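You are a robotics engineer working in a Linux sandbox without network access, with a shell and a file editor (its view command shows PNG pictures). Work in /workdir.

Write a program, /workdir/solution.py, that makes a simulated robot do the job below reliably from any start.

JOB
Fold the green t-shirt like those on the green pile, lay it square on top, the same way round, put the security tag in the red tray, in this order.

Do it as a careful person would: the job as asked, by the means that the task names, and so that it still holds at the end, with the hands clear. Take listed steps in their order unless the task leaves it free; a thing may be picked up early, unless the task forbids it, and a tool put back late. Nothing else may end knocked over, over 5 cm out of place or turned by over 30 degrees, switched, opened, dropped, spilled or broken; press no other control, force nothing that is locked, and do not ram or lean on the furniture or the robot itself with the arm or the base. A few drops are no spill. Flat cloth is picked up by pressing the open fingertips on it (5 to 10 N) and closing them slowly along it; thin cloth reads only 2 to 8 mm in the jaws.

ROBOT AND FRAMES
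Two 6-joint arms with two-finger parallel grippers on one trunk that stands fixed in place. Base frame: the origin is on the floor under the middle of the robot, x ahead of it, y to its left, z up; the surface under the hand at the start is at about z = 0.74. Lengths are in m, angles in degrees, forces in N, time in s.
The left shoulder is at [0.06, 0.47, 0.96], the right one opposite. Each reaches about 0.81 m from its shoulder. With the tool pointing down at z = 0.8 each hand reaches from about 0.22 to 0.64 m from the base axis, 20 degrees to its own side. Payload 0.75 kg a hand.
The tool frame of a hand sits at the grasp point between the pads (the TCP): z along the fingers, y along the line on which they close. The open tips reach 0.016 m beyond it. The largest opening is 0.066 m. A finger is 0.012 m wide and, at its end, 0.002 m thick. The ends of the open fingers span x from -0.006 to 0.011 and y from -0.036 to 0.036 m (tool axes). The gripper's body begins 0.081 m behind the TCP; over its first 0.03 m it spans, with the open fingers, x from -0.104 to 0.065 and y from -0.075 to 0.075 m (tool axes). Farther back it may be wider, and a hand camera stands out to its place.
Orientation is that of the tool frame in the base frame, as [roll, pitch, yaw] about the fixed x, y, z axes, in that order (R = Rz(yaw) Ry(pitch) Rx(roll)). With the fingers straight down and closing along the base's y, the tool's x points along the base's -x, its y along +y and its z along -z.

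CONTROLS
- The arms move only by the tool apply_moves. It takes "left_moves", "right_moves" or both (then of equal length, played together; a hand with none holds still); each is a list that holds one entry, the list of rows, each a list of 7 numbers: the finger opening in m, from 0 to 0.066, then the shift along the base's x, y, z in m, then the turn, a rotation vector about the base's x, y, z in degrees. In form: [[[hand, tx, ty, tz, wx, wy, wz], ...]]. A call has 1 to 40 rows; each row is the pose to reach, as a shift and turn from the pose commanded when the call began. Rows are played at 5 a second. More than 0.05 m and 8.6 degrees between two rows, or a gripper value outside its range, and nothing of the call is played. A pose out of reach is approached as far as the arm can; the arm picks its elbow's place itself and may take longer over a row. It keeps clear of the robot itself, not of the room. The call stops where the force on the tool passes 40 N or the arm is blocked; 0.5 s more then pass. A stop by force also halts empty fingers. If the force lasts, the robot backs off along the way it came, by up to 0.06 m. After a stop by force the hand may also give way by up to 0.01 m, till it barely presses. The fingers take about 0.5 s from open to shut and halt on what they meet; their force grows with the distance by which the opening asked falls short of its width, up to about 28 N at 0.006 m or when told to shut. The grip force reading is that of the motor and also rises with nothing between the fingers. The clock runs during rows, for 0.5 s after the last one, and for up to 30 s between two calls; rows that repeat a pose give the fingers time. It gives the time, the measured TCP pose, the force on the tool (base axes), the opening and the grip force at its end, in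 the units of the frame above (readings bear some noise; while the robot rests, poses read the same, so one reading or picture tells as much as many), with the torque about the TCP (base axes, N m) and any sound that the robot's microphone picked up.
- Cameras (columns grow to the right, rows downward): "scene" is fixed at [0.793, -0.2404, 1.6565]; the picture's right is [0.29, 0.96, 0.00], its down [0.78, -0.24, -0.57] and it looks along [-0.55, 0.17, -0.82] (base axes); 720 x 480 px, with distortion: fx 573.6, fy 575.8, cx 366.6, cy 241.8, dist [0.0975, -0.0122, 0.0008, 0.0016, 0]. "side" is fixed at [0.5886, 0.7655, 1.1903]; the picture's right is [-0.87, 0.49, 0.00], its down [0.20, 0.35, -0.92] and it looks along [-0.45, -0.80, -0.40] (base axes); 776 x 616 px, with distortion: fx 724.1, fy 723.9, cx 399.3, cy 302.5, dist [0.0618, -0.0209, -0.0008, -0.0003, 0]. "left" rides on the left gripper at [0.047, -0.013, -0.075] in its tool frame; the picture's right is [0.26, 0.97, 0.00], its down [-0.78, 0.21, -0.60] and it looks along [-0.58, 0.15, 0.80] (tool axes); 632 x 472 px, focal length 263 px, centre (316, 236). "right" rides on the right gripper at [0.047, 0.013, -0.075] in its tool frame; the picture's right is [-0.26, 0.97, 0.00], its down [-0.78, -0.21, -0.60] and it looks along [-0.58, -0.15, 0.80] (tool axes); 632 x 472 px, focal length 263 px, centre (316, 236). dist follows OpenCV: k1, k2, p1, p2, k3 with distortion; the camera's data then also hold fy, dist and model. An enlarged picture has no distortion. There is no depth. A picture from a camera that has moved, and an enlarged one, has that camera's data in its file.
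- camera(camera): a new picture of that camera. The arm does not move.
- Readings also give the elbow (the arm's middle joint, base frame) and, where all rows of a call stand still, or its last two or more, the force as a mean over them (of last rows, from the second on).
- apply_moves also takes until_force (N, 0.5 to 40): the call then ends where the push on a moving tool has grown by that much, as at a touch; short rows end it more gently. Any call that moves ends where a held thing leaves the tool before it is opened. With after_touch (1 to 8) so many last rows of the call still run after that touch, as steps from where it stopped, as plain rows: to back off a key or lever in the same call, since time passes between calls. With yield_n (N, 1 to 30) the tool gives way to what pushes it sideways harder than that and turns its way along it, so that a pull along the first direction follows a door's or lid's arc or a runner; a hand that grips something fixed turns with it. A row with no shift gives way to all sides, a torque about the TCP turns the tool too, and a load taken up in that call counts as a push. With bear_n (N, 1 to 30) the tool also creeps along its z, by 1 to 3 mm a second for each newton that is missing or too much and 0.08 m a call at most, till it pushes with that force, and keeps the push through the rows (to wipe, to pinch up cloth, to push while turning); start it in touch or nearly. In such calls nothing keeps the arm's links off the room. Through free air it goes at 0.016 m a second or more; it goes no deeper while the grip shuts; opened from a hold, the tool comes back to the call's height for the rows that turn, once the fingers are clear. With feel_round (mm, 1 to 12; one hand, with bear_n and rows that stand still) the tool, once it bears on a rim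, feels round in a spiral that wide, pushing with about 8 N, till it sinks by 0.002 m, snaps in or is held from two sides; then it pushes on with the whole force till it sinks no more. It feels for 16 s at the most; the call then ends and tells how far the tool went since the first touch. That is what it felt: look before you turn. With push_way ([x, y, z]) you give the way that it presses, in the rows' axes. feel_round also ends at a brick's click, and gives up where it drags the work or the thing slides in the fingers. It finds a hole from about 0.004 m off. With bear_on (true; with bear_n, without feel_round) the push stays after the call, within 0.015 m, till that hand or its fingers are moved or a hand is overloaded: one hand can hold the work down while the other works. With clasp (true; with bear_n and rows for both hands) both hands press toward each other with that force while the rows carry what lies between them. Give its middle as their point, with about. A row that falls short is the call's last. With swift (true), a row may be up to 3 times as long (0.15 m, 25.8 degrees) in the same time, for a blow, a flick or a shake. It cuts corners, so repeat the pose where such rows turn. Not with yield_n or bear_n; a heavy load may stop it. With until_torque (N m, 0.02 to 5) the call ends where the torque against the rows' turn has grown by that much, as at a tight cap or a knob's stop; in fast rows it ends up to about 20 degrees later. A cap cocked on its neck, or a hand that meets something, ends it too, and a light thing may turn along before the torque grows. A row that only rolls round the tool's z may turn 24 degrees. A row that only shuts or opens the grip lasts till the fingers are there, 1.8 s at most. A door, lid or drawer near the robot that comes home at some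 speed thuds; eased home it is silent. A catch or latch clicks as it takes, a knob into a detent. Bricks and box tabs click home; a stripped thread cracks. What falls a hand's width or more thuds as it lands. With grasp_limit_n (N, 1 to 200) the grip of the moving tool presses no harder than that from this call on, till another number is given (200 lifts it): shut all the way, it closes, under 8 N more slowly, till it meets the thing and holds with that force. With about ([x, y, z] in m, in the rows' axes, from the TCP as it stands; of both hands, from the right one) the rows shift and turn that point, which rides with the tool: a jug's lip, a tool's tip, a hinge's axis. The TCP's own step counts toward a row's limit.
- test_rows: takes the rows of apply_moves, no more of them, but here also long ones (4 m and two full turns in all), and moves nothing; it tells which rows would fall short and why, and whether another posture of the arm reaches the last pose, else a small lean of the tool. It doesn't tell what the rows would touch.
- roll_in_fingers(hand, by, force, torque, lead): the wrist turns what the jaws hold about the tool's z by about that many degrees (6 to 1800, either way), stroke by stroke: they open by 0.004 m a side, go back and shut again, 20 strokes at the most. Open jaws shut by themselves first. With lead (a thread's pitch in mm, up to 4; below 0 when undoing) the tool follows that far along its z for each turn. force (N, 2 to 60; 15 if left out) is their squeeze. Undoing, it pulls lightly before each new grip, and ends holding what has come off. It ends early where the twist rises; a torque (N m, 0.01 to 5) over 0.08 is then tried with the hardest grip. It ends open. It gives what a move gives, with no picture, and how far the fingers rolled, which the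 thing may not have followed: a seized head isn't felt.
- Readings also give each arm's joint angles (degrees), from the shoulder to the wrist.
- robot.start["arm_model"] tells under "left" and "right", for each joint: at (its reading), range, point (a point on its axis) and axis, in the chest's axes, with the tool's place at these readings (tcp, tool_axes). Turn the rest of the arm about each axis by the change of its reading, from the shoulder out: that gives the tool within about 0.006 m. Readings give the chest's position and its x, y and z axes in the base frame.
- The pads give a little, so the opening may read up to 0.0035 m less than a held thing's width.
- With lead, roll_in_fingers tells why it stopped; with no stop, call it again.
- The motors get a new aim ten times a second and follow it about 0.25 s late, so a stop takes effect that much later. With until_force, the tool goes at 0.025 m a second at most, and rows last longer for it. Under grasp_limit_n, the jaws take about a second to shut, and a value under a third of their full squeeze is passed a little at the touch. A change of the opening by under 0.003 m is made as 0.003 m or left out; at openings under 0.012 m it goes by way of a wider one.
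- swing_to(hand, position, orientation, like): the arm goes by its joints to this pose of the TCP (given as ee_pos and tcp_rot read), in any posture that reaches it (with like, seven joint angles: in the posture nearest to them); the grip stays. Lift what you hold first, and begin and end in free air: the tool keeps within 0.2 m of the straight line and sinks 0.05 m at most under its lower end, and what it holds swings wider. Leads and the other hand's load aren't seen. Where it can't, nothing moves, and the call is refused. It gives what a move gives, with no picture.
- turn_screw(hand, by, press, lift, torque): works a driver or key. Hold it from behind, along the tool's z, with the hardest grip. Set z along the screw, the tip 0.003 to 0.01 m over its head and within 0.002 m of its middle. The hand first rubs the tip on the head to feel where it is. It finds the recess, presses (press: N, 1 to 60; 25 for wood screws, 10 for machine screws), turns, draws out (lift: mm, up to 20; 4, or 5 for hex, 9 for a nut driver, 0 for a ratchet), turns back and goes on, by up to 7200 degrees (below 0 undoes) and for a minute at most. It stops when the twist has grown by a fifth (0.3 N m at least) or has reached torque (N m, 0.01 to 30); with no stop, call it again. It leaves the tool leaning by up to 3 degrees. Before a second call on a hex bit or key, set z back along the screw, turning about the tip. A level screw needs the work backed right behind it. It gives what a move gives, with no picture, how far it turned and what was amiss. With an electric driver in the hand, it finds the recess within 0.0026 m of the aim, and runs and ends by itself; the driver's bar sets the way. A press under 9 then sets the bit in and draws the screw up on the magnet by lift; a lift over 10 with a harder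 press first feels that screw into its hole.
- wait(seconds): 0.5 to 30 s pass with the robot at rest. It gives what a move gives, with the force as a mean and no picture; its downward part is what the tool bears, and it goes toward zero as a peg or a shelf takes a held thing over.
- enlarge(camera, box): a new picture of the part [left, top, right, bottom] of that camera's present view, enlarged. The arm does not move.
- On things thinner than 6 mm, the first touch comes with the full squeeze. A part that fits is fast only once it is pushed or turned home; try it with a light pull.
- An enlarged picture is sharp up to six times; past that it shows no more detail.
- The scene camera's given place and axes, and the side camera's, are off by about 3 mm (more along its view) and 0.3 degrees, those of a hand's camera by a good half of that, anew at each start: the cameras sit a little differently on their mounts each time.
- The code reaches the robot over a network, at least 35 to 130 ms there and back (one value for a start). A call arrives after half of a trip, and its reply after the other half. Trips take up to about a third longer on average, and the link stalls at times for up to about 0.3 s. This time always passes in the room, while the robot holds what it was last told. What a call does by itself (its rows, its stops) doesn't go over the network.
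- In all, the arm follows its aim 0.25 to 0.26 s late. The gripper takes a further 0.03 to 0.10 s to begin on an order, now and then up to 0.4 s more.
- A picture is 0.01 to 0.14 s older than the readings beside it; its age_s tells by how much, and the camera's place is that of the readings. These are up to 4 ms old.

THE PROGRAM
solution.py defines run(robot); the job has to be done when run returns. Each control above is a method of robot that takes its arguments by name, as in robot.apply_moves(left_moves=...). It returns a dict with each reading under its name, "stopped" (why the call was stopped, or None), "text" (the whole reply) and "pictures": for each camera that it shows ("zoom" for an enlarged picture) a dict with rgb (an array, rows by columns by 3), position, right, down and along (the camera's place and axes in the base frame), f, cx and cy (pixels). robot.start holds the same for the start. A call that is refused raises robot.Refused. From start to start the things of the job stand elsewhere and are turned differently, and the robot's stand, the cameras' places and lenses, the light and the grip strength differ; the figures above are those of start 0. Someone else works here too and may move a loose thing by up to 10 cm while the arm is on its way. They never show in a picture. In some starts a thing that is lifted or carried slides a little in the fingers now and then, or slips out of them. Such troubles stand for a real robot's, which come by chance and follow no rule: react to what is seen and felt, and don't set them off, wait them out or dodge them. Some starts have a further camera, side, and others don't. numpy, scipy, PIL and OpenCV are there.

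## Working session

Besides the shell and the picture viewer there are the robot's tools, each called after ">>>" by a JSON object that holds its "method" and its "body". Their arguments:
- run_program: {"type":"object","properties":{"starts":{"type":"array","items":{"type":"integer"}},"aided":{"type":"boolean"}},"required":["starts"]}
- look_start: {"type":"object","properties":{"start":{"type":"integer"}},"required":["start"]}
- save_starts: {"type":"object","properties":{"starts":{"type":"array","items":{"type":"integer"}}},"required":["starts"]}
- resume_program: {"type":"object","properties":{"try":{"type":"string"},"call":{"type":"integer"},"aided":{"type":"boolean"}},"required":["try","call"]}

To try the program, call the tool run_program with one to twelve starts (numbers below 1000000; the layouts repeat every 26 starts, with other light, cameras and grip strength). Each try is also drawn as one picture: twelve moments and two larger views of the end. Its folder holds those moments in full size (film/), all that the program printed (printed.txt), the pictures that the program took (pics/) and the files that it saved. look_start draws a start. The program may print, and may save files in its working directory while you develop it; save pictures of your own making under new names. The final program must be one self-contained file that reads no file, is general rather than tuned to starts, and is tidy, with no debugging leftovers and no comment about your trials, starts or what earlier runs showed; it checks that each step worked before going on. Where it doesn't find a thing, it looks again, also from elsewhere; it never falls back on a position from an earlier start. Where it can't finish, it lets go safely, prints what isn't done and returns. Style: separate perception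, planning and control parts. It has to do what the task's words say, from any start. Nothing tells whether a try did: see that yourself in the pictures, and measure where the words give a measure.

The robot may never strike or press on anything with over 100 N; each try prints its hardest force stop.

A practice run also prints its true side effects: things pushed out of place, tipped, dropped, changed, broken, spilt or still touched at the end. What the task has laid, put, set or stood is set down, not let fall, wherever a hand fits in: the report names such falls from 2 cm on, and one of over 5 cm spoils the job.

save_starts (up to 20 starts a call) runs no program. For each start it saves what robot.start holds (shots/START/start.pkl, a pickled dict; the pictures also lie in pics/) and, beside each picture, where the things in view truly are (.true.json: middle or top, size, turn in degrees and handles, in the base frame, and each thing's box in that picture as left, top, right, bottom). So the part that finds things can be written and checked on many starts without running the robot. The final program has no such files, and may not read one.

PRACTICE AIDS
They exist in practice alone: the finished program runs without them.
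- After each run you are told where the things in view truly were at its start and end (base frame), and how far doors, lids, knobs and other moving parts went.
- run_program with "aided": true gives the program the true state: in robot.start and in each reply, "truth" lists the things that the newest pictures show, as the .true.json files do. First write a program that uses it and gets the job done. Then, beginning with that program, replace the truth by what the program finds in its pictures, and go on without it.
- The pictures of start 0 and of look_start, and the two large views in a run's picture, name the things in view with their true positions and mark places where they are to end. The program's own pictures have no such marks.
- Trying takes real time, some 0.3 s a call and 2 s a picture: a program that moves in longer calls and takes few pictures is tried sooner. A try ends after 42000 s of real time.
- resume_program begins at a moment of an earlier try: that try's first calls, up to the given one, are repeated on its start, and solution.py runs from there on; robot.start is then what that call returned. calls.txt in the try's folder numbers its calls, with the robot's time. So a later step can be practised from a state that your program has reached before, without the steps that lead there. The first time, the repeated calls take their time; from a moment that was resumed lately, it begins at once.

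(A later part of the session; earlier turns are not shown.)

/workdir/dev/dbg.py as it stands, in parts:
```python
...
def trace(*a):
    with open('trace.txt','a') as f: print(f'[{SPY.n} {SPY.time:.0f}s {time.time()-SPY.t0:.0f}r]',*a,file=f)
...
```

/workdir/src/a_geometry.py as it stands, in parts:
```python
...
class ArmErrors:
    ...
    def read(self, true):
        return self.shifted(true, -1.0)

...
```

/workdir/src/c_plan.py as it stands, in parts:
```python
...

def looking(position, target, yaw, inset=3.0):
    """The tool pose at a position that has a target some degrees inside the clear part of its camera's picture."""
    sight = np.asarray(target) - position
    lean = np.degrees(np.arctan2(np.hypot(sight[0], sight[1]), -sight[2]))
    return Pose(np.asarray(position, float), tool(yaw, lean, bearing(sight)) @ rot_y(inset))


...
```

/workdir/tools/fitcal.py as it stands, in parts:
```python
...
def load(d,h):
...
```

View /workdir/view/a.png

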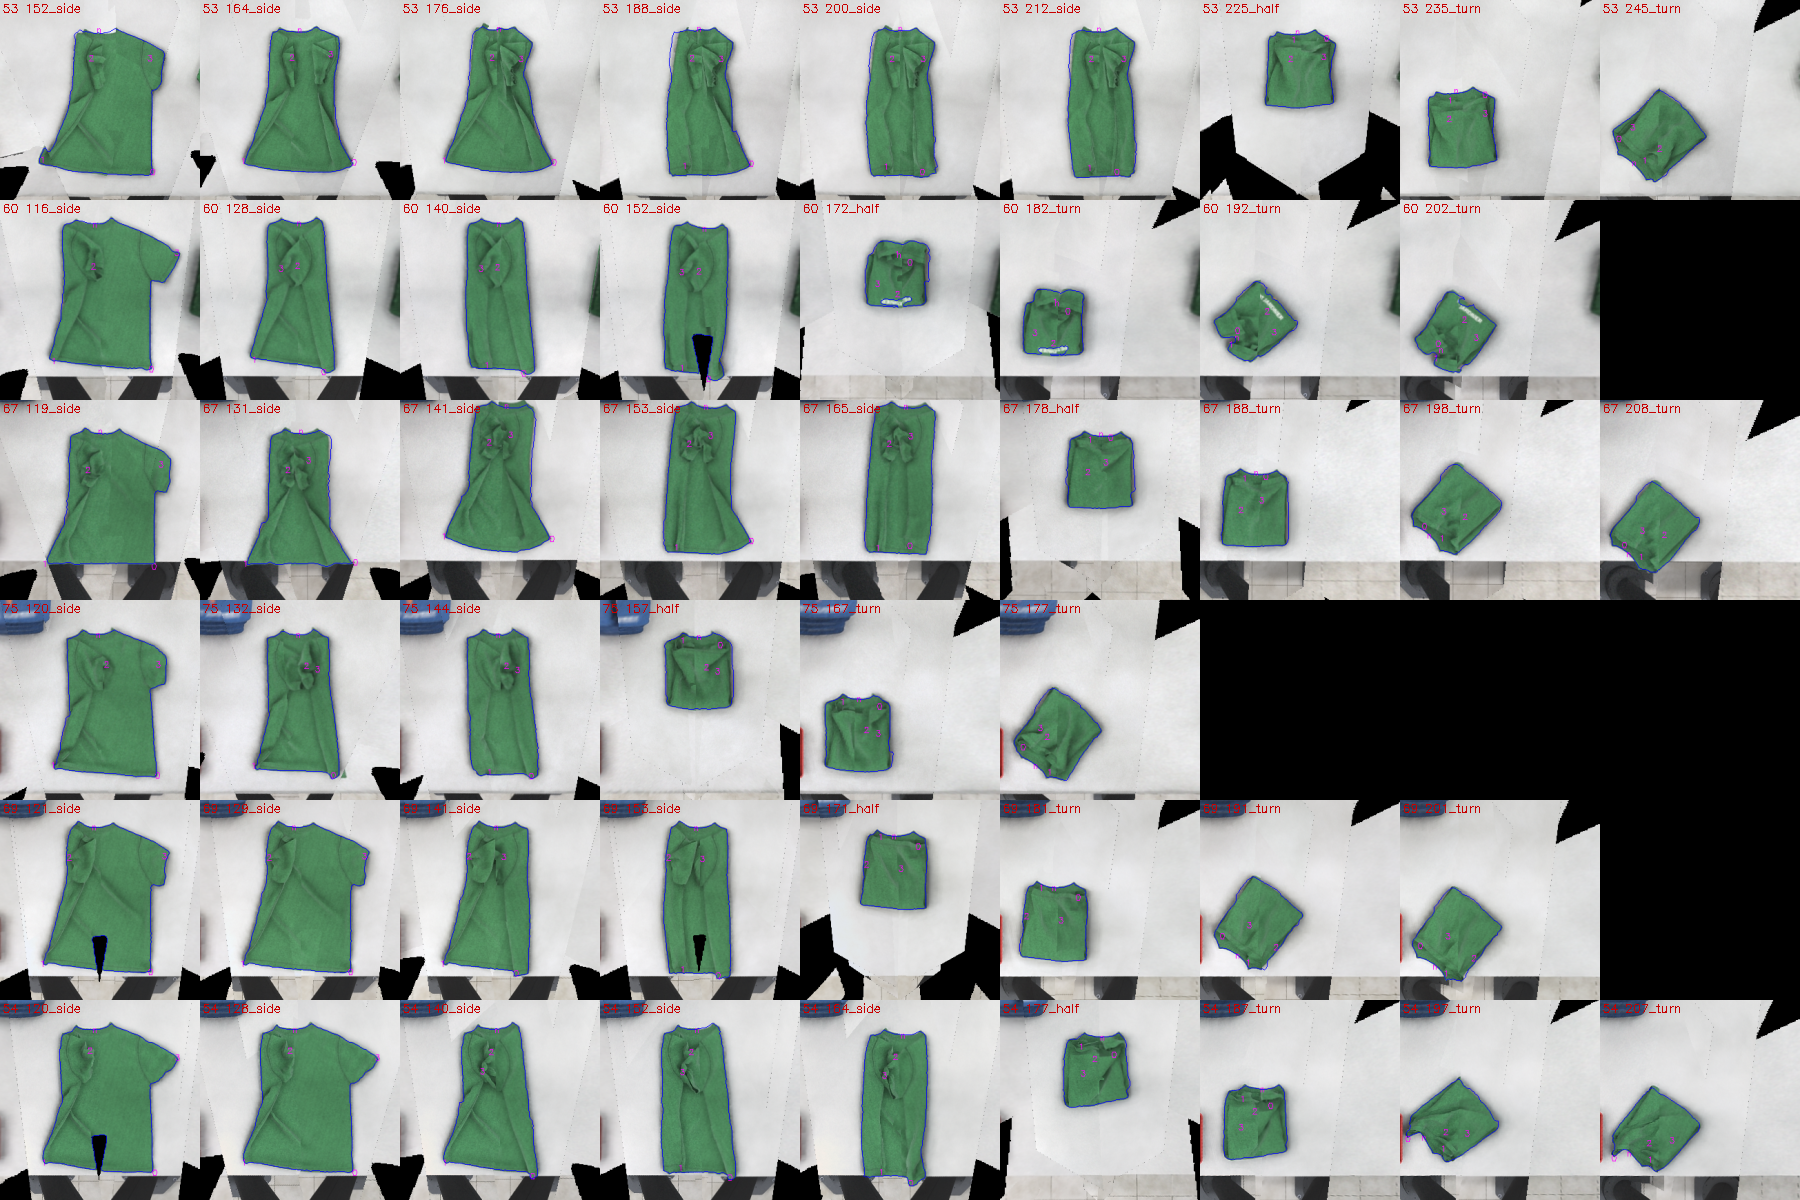

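```bash
cd /workdir; for s in 54 69; do grep -B4 -m1 "LETGO" runs/021_start$s/trace.txt | grep -v "own \[" | cut -c1-170; done; grep -B3 "STOP" runs/021_start69/trace.txt | grep -v "own \[" | cut -c1-200;  grep -B6 -A8 "LETGO" runs/021_start60/trace.txt | grep -v "own \[" | cut -c1-200; grep -B3 -m1 "STOP" runs/021_start59/trace.txt | grep -v "own \[" | cut -c1-330
```

```text
[120 195s 942r] seen l[0.504 0.173 1.087] w66.0/0 Fz-0.9 r[ 0.502 -0.203  1.085] w65.7/0 Fz5.0 
[120 195s 942r] fit [0.71  0.014 3.162] share 0.835
[120 195s 942r] reach -1 0.246
[121 199s 944r] LETGO <run_path>.Trouble: a hand fell short of its pose
[121 203s 940r] seen l[0.505 0.172 1.079] w65.5/0 Fz2.7 r[ 0.5   -0.207  1.088] w65.8/0 Fz-3.2 
[121 203s 940r] fit [ 0.718 -0.01  -0.953] share 0.823
[122 207s 942r] LETGO <run_path>.Trouble: a hand fell short of its pose
[153 251s 1100r] == half
[153 251s 1100r] strip [ 0.717 -0.004  0.735] [0.173 0.181 0.177 0.179 0.187 0.191 0.191 0.189 0.185]
[156 255s 1103r] pinch left [0.289 0.057 0.74 ] -89 20 right [ 0.282 -0.084  0.74 ] 91 20
[157 257s 1112r] STOP apply_moves stopped in row 4 (right hand): the force on the tool passed its limit at 47 N (the readings are from after the stop) (hand on the other arm); the commanded pose is no
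[152 285s 1359r] strip [ 0.715  0.013 -3.321] [0.166 0.173 0.172 0.174 0.18  0.182 0.178 0.174 0.162]
[155 288s 1362r] pinch left [0.298 0.099 0.74 ] -93 25 right [ 0.284 -0.022  0.74 ] 87 25
[157 298s 1470r] pinched True l[0.308 0.105 0.749] w2.2/18 Fz9.0 r[ 0.292 -0.031  0.747] w8.7/6 Fz10.2 
[157 298s 1470r] strip [ 0.715  0.013 -3.321] [0.166 0.173 0.172 0.174 0.18  0.182 0.178 0.174 0.162]
[158 299s 1489r] NOTE arm can: row 2 (row 2: the arm would meet the robot's body; short by 0.005 m and 3.0 degrees)
[158 299s 1489r] LETGO <run_path>.Trouble: a hand fell short of its pose
[159 305s 1544r] == half
[159 305s 1544r] strip [ 0.715  0.013 -3.321] [0.166 0.173 0.172 0.174 0.18  0.182 0.178 0.174 0.162]
[162 307s 1551r] pinch left [0.298 0.099 0.74 ] -93 25 right [ 0.284 -0.022  0.74 ] 87 25
[164 312s 1587r] pinched True l[0.303 0.096 0.749] w2.8/25 Fz9.9 r[ 0.288 -0.017  0.749] w3.7/25 Fz9.4 
[164 312s 1587r] strip [ 0.715  0.013 -3.321] [0.166 0.173 0.172 0.174 0.18  0.182 0.178 0.174 0.162]
[165 317s 1650r] carried l[0.643 0.079 0.758] w2.5/25 Fz2.6 r[ 0.639 -0.043  0.761] w3.7/25 Fz4.2 
[272 437s 1811r] found tag [ 0.292 -0.485 -0.281]
[272 437s 1811r]   true [('securi', [0.298, -0.481, 0.751], 53.0), ('red tr', [0.403, 0.283, 0.755], -81.0), ('folded', [0.485, -0.469, 0.792], -73.0), ('folded', [0.492, -0.47, 0.771], -73.0), ('folded', [0.495, -0.461, 0.75], -75.0)]
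[276 442s 1815r] approached tag [ 0.293 -0.489 -0.421]
[279 446s 1816r] STOP apply_moves stopped in row 2 (right hand): the force on the tool passed its limit at 41 N (the readings are from after the stop); the commanded pose is now the measured one
```

```bash
cd /workdir && for s in 59 67 75 53; do grep -h "HANG" runs/021_start$s/trace.txt | cut -c1-22 | tr '\n' ' '; ls runs/021_start$s/pics | grep "scene.png\|side.png" | tr '\n' ' '; echo; done; ls runs/021_start59/pics | wc -l; sed -n '121,122p' runs/021_start54/calls.txt | cut -c1-400
```

```text
[200 317s 1485r] HANG  [202 322s 1538r] HANG  [204 324s 1572r] HANG  000_scene.png 000_side.png 014_scene.png 015_side.png 232_scene.png 234_scene.png 236_scene.png 
[223 389s 1799r] HANG  [225 393s 1836r] HANG  [227 395s 1871r] HANG  000_scene.png 000_side.png 014_scene.png 015_side.png 256_scene.png 258_scene.png 260_scene.png 
[192 326s 1473r] HANG  [194 330s 1513r] HANG  [196 332s 1547r] HANG  000_scene.png 000_side.png 014_scene.png 015_side.png 225_scene.png 227_scene.png 229_scene.png 
[260 433s 1984r] HANG  [262 437s 2025r] HANG  [264 440s 2049r] HANG  000_scene.png 000_side.png 014_scene.png 015_side.png 297_scene.png 299_scene.png 301_scene.png 
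338
121 198.8 s apply_moves
122 200.8 s apply_moves
```

```bash
cd /workdir && cat > tools/hang.py <<'E'
"""hang.py RUN starts [cam] [n] [w]: the last n pictures of a fixed camera, cropped to the dock"""
import sys,re,json,glob,cv2,numpy as np
run=sys.argv[1]; cam=sys.argv[3] if len(sys.argv)>3 else 'scene'; n=int(sys.argv[4]) if len(sys.argv)>4 else 3; w=int(sys.argv[5]) if len(sys.argv)>5 else 300; ims=[]
for s in sys.argv[2].split(','):
    d=f'/workdir/runs/{run}_start{s}'; dock=[float(x) for x in re.findall(r'dock \[([^\]]*)\]',open(d+'/trace.txt').read())[-1].split()]
    for f in sorted(glob.glob(f'{d}/pics/*_{cam}.png'))[-n:]:
        im=cv2.imread(f)
        if cam!='zoom':
            j=json.load(open(f[:-3]+'json')); p=np.array([dock[0]+0.1,dock[1],0.89])-j['position']; l=[p@np.array(j[k]) for k in('right','down','along')]; f_=j.get('f',j.get('fx'))
            c=(l[0]/l[2]*f_+j['cx'],l[1]/l[2]*f_+j['cy']); r=int(0.19/l[2]*f_); im=cv2.getRectSubPix(im,(2*r,2*r),c)
        im=cv2.resize(im,(w,w),interpolation=cv2.INTER_CUBIC if cam!='zoom' else cv2.INTER_AREA); cv2.putText(im,s+' '+f.split('/')[-1][:3],(2,14),0,0.5,(0,0,255),1); ims.append(im)
k=n*max(1,1800//w//n); ims+=[ims[0]*0]*(-len(ims)%k); cv2.imwrite('/workdir/view/a.png',np.vstack([np.hstack(ims[i:i+k]) for i in range(0,len(ims),k)]))
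E
python3 tools/hang.py 021 59,67,75,53,69,77
```

```text
(no output)
```

View /workdir/view/a.png

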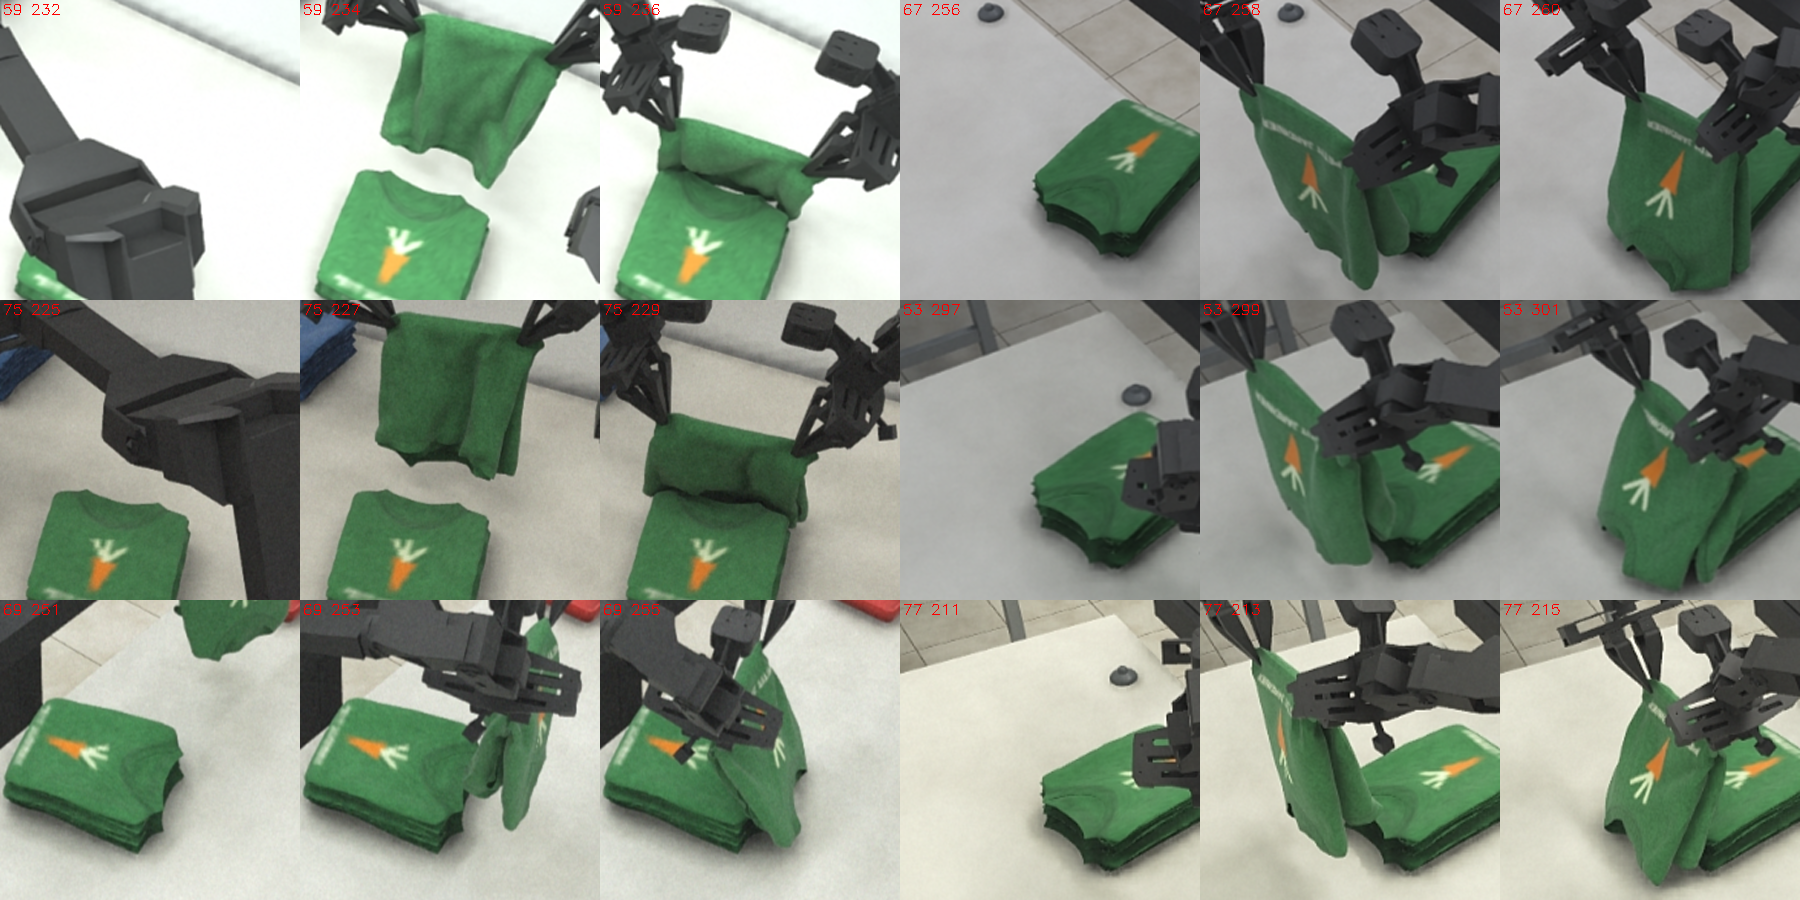

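```bash
cd /workdir && ls runs/021_start59/film; grep -n "STOP\|grasped\|approached tag" runs/021_start59/trace.txt | cut -c1-120; python3 - <<'E'
import cv2,glob,numpy as np
fs=sorted(glob.glob('/workdir/runs/021_start59/film/*'))[8:11]
ims=[cv2.resize(cv2.imread(f),(600,450)) for f in fs]+[cv2.resize(cv2.imread(f),(600,450)) for f in ['/workdir/start0/pics/000_scene.png','/workdir/start0/pics/000_side.png','/workdir/runs/021_start59/pics/015_side.png']]
cv2.imwrite('/workdir/view/a.png',np.vstack([np.hstack(ims[:3]),np.hstack(ims[3:])]))
E
```

```text
00_0s.png
01_20s.png
02_70s.png
03_98s.png
04_125s.png
05_164s.png
06_234s.png
07_298s.png
08_324s.png
09_410s.png
10_567s.png
11_661s.png
13:[39 53s 107r] grasped left [0.388 0.329 0.751] 0.0034
18:[52 70s 118r] approached tag [ 0.274 -0.294 -1.404]
19:[54 73s 119r] grasped right [ 0.272 -0.294  0.742] 0.0445
176:[246 398s 1785r] grasped left [0.332 0.442 0.751] 0.0034
191:[276 442s 1815r] approached tag [ 0.293 -0.489 -0.421]
192:[279 446s 1816r] STOP apply_moves stopped in row 2 (right hand): the force on the tool passed its limit at 41 N (the
201:[299 476s 1835r] approached tag [ 0.293 -0.489  5.554]
202:[301 478s 1836r] STOP apply_moves stopped in row 2 (right hand): the force on the tool passed its limit at 44 N (the
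211:[321 508s 1855r] approached tag [ 0.293 -0.489 -0.395]
212:[324 511s 1856r] STOP apply_moves stopped in row 2 (right hand): the force on the tool passed its limit at 43 N (the
221:[344 541s 1875r] approached tag [ 0.293 -0.489  6.026]
222:[347 544s 1877r] STOP apply_moves stopped in row 2 (right hand): the force on the tool passed its limit at 40 N (the
231:[367 574s 1896r] approached tag [ 0.294 -0.488 -9.739]
232:[371 578s 1898r] STOP apply_moves stopped in row 1 (right hand): the force on the tool passed its limit at 47 N (the
241:[391 608s 1917r] approached tag [ 0.293 -0.489  6.172]
242:[393 610s 1918r] STOP apply_moves stopped in row 2 (right hand): the force on the tool passed its limit at 44 N (the
251:[413 640s 1938r] approached tag [ 0.293 -0.488 -9.437]
252:[417 649s 1943r] grasped right [ 0.297 -0.49   0.744] 0.044
```

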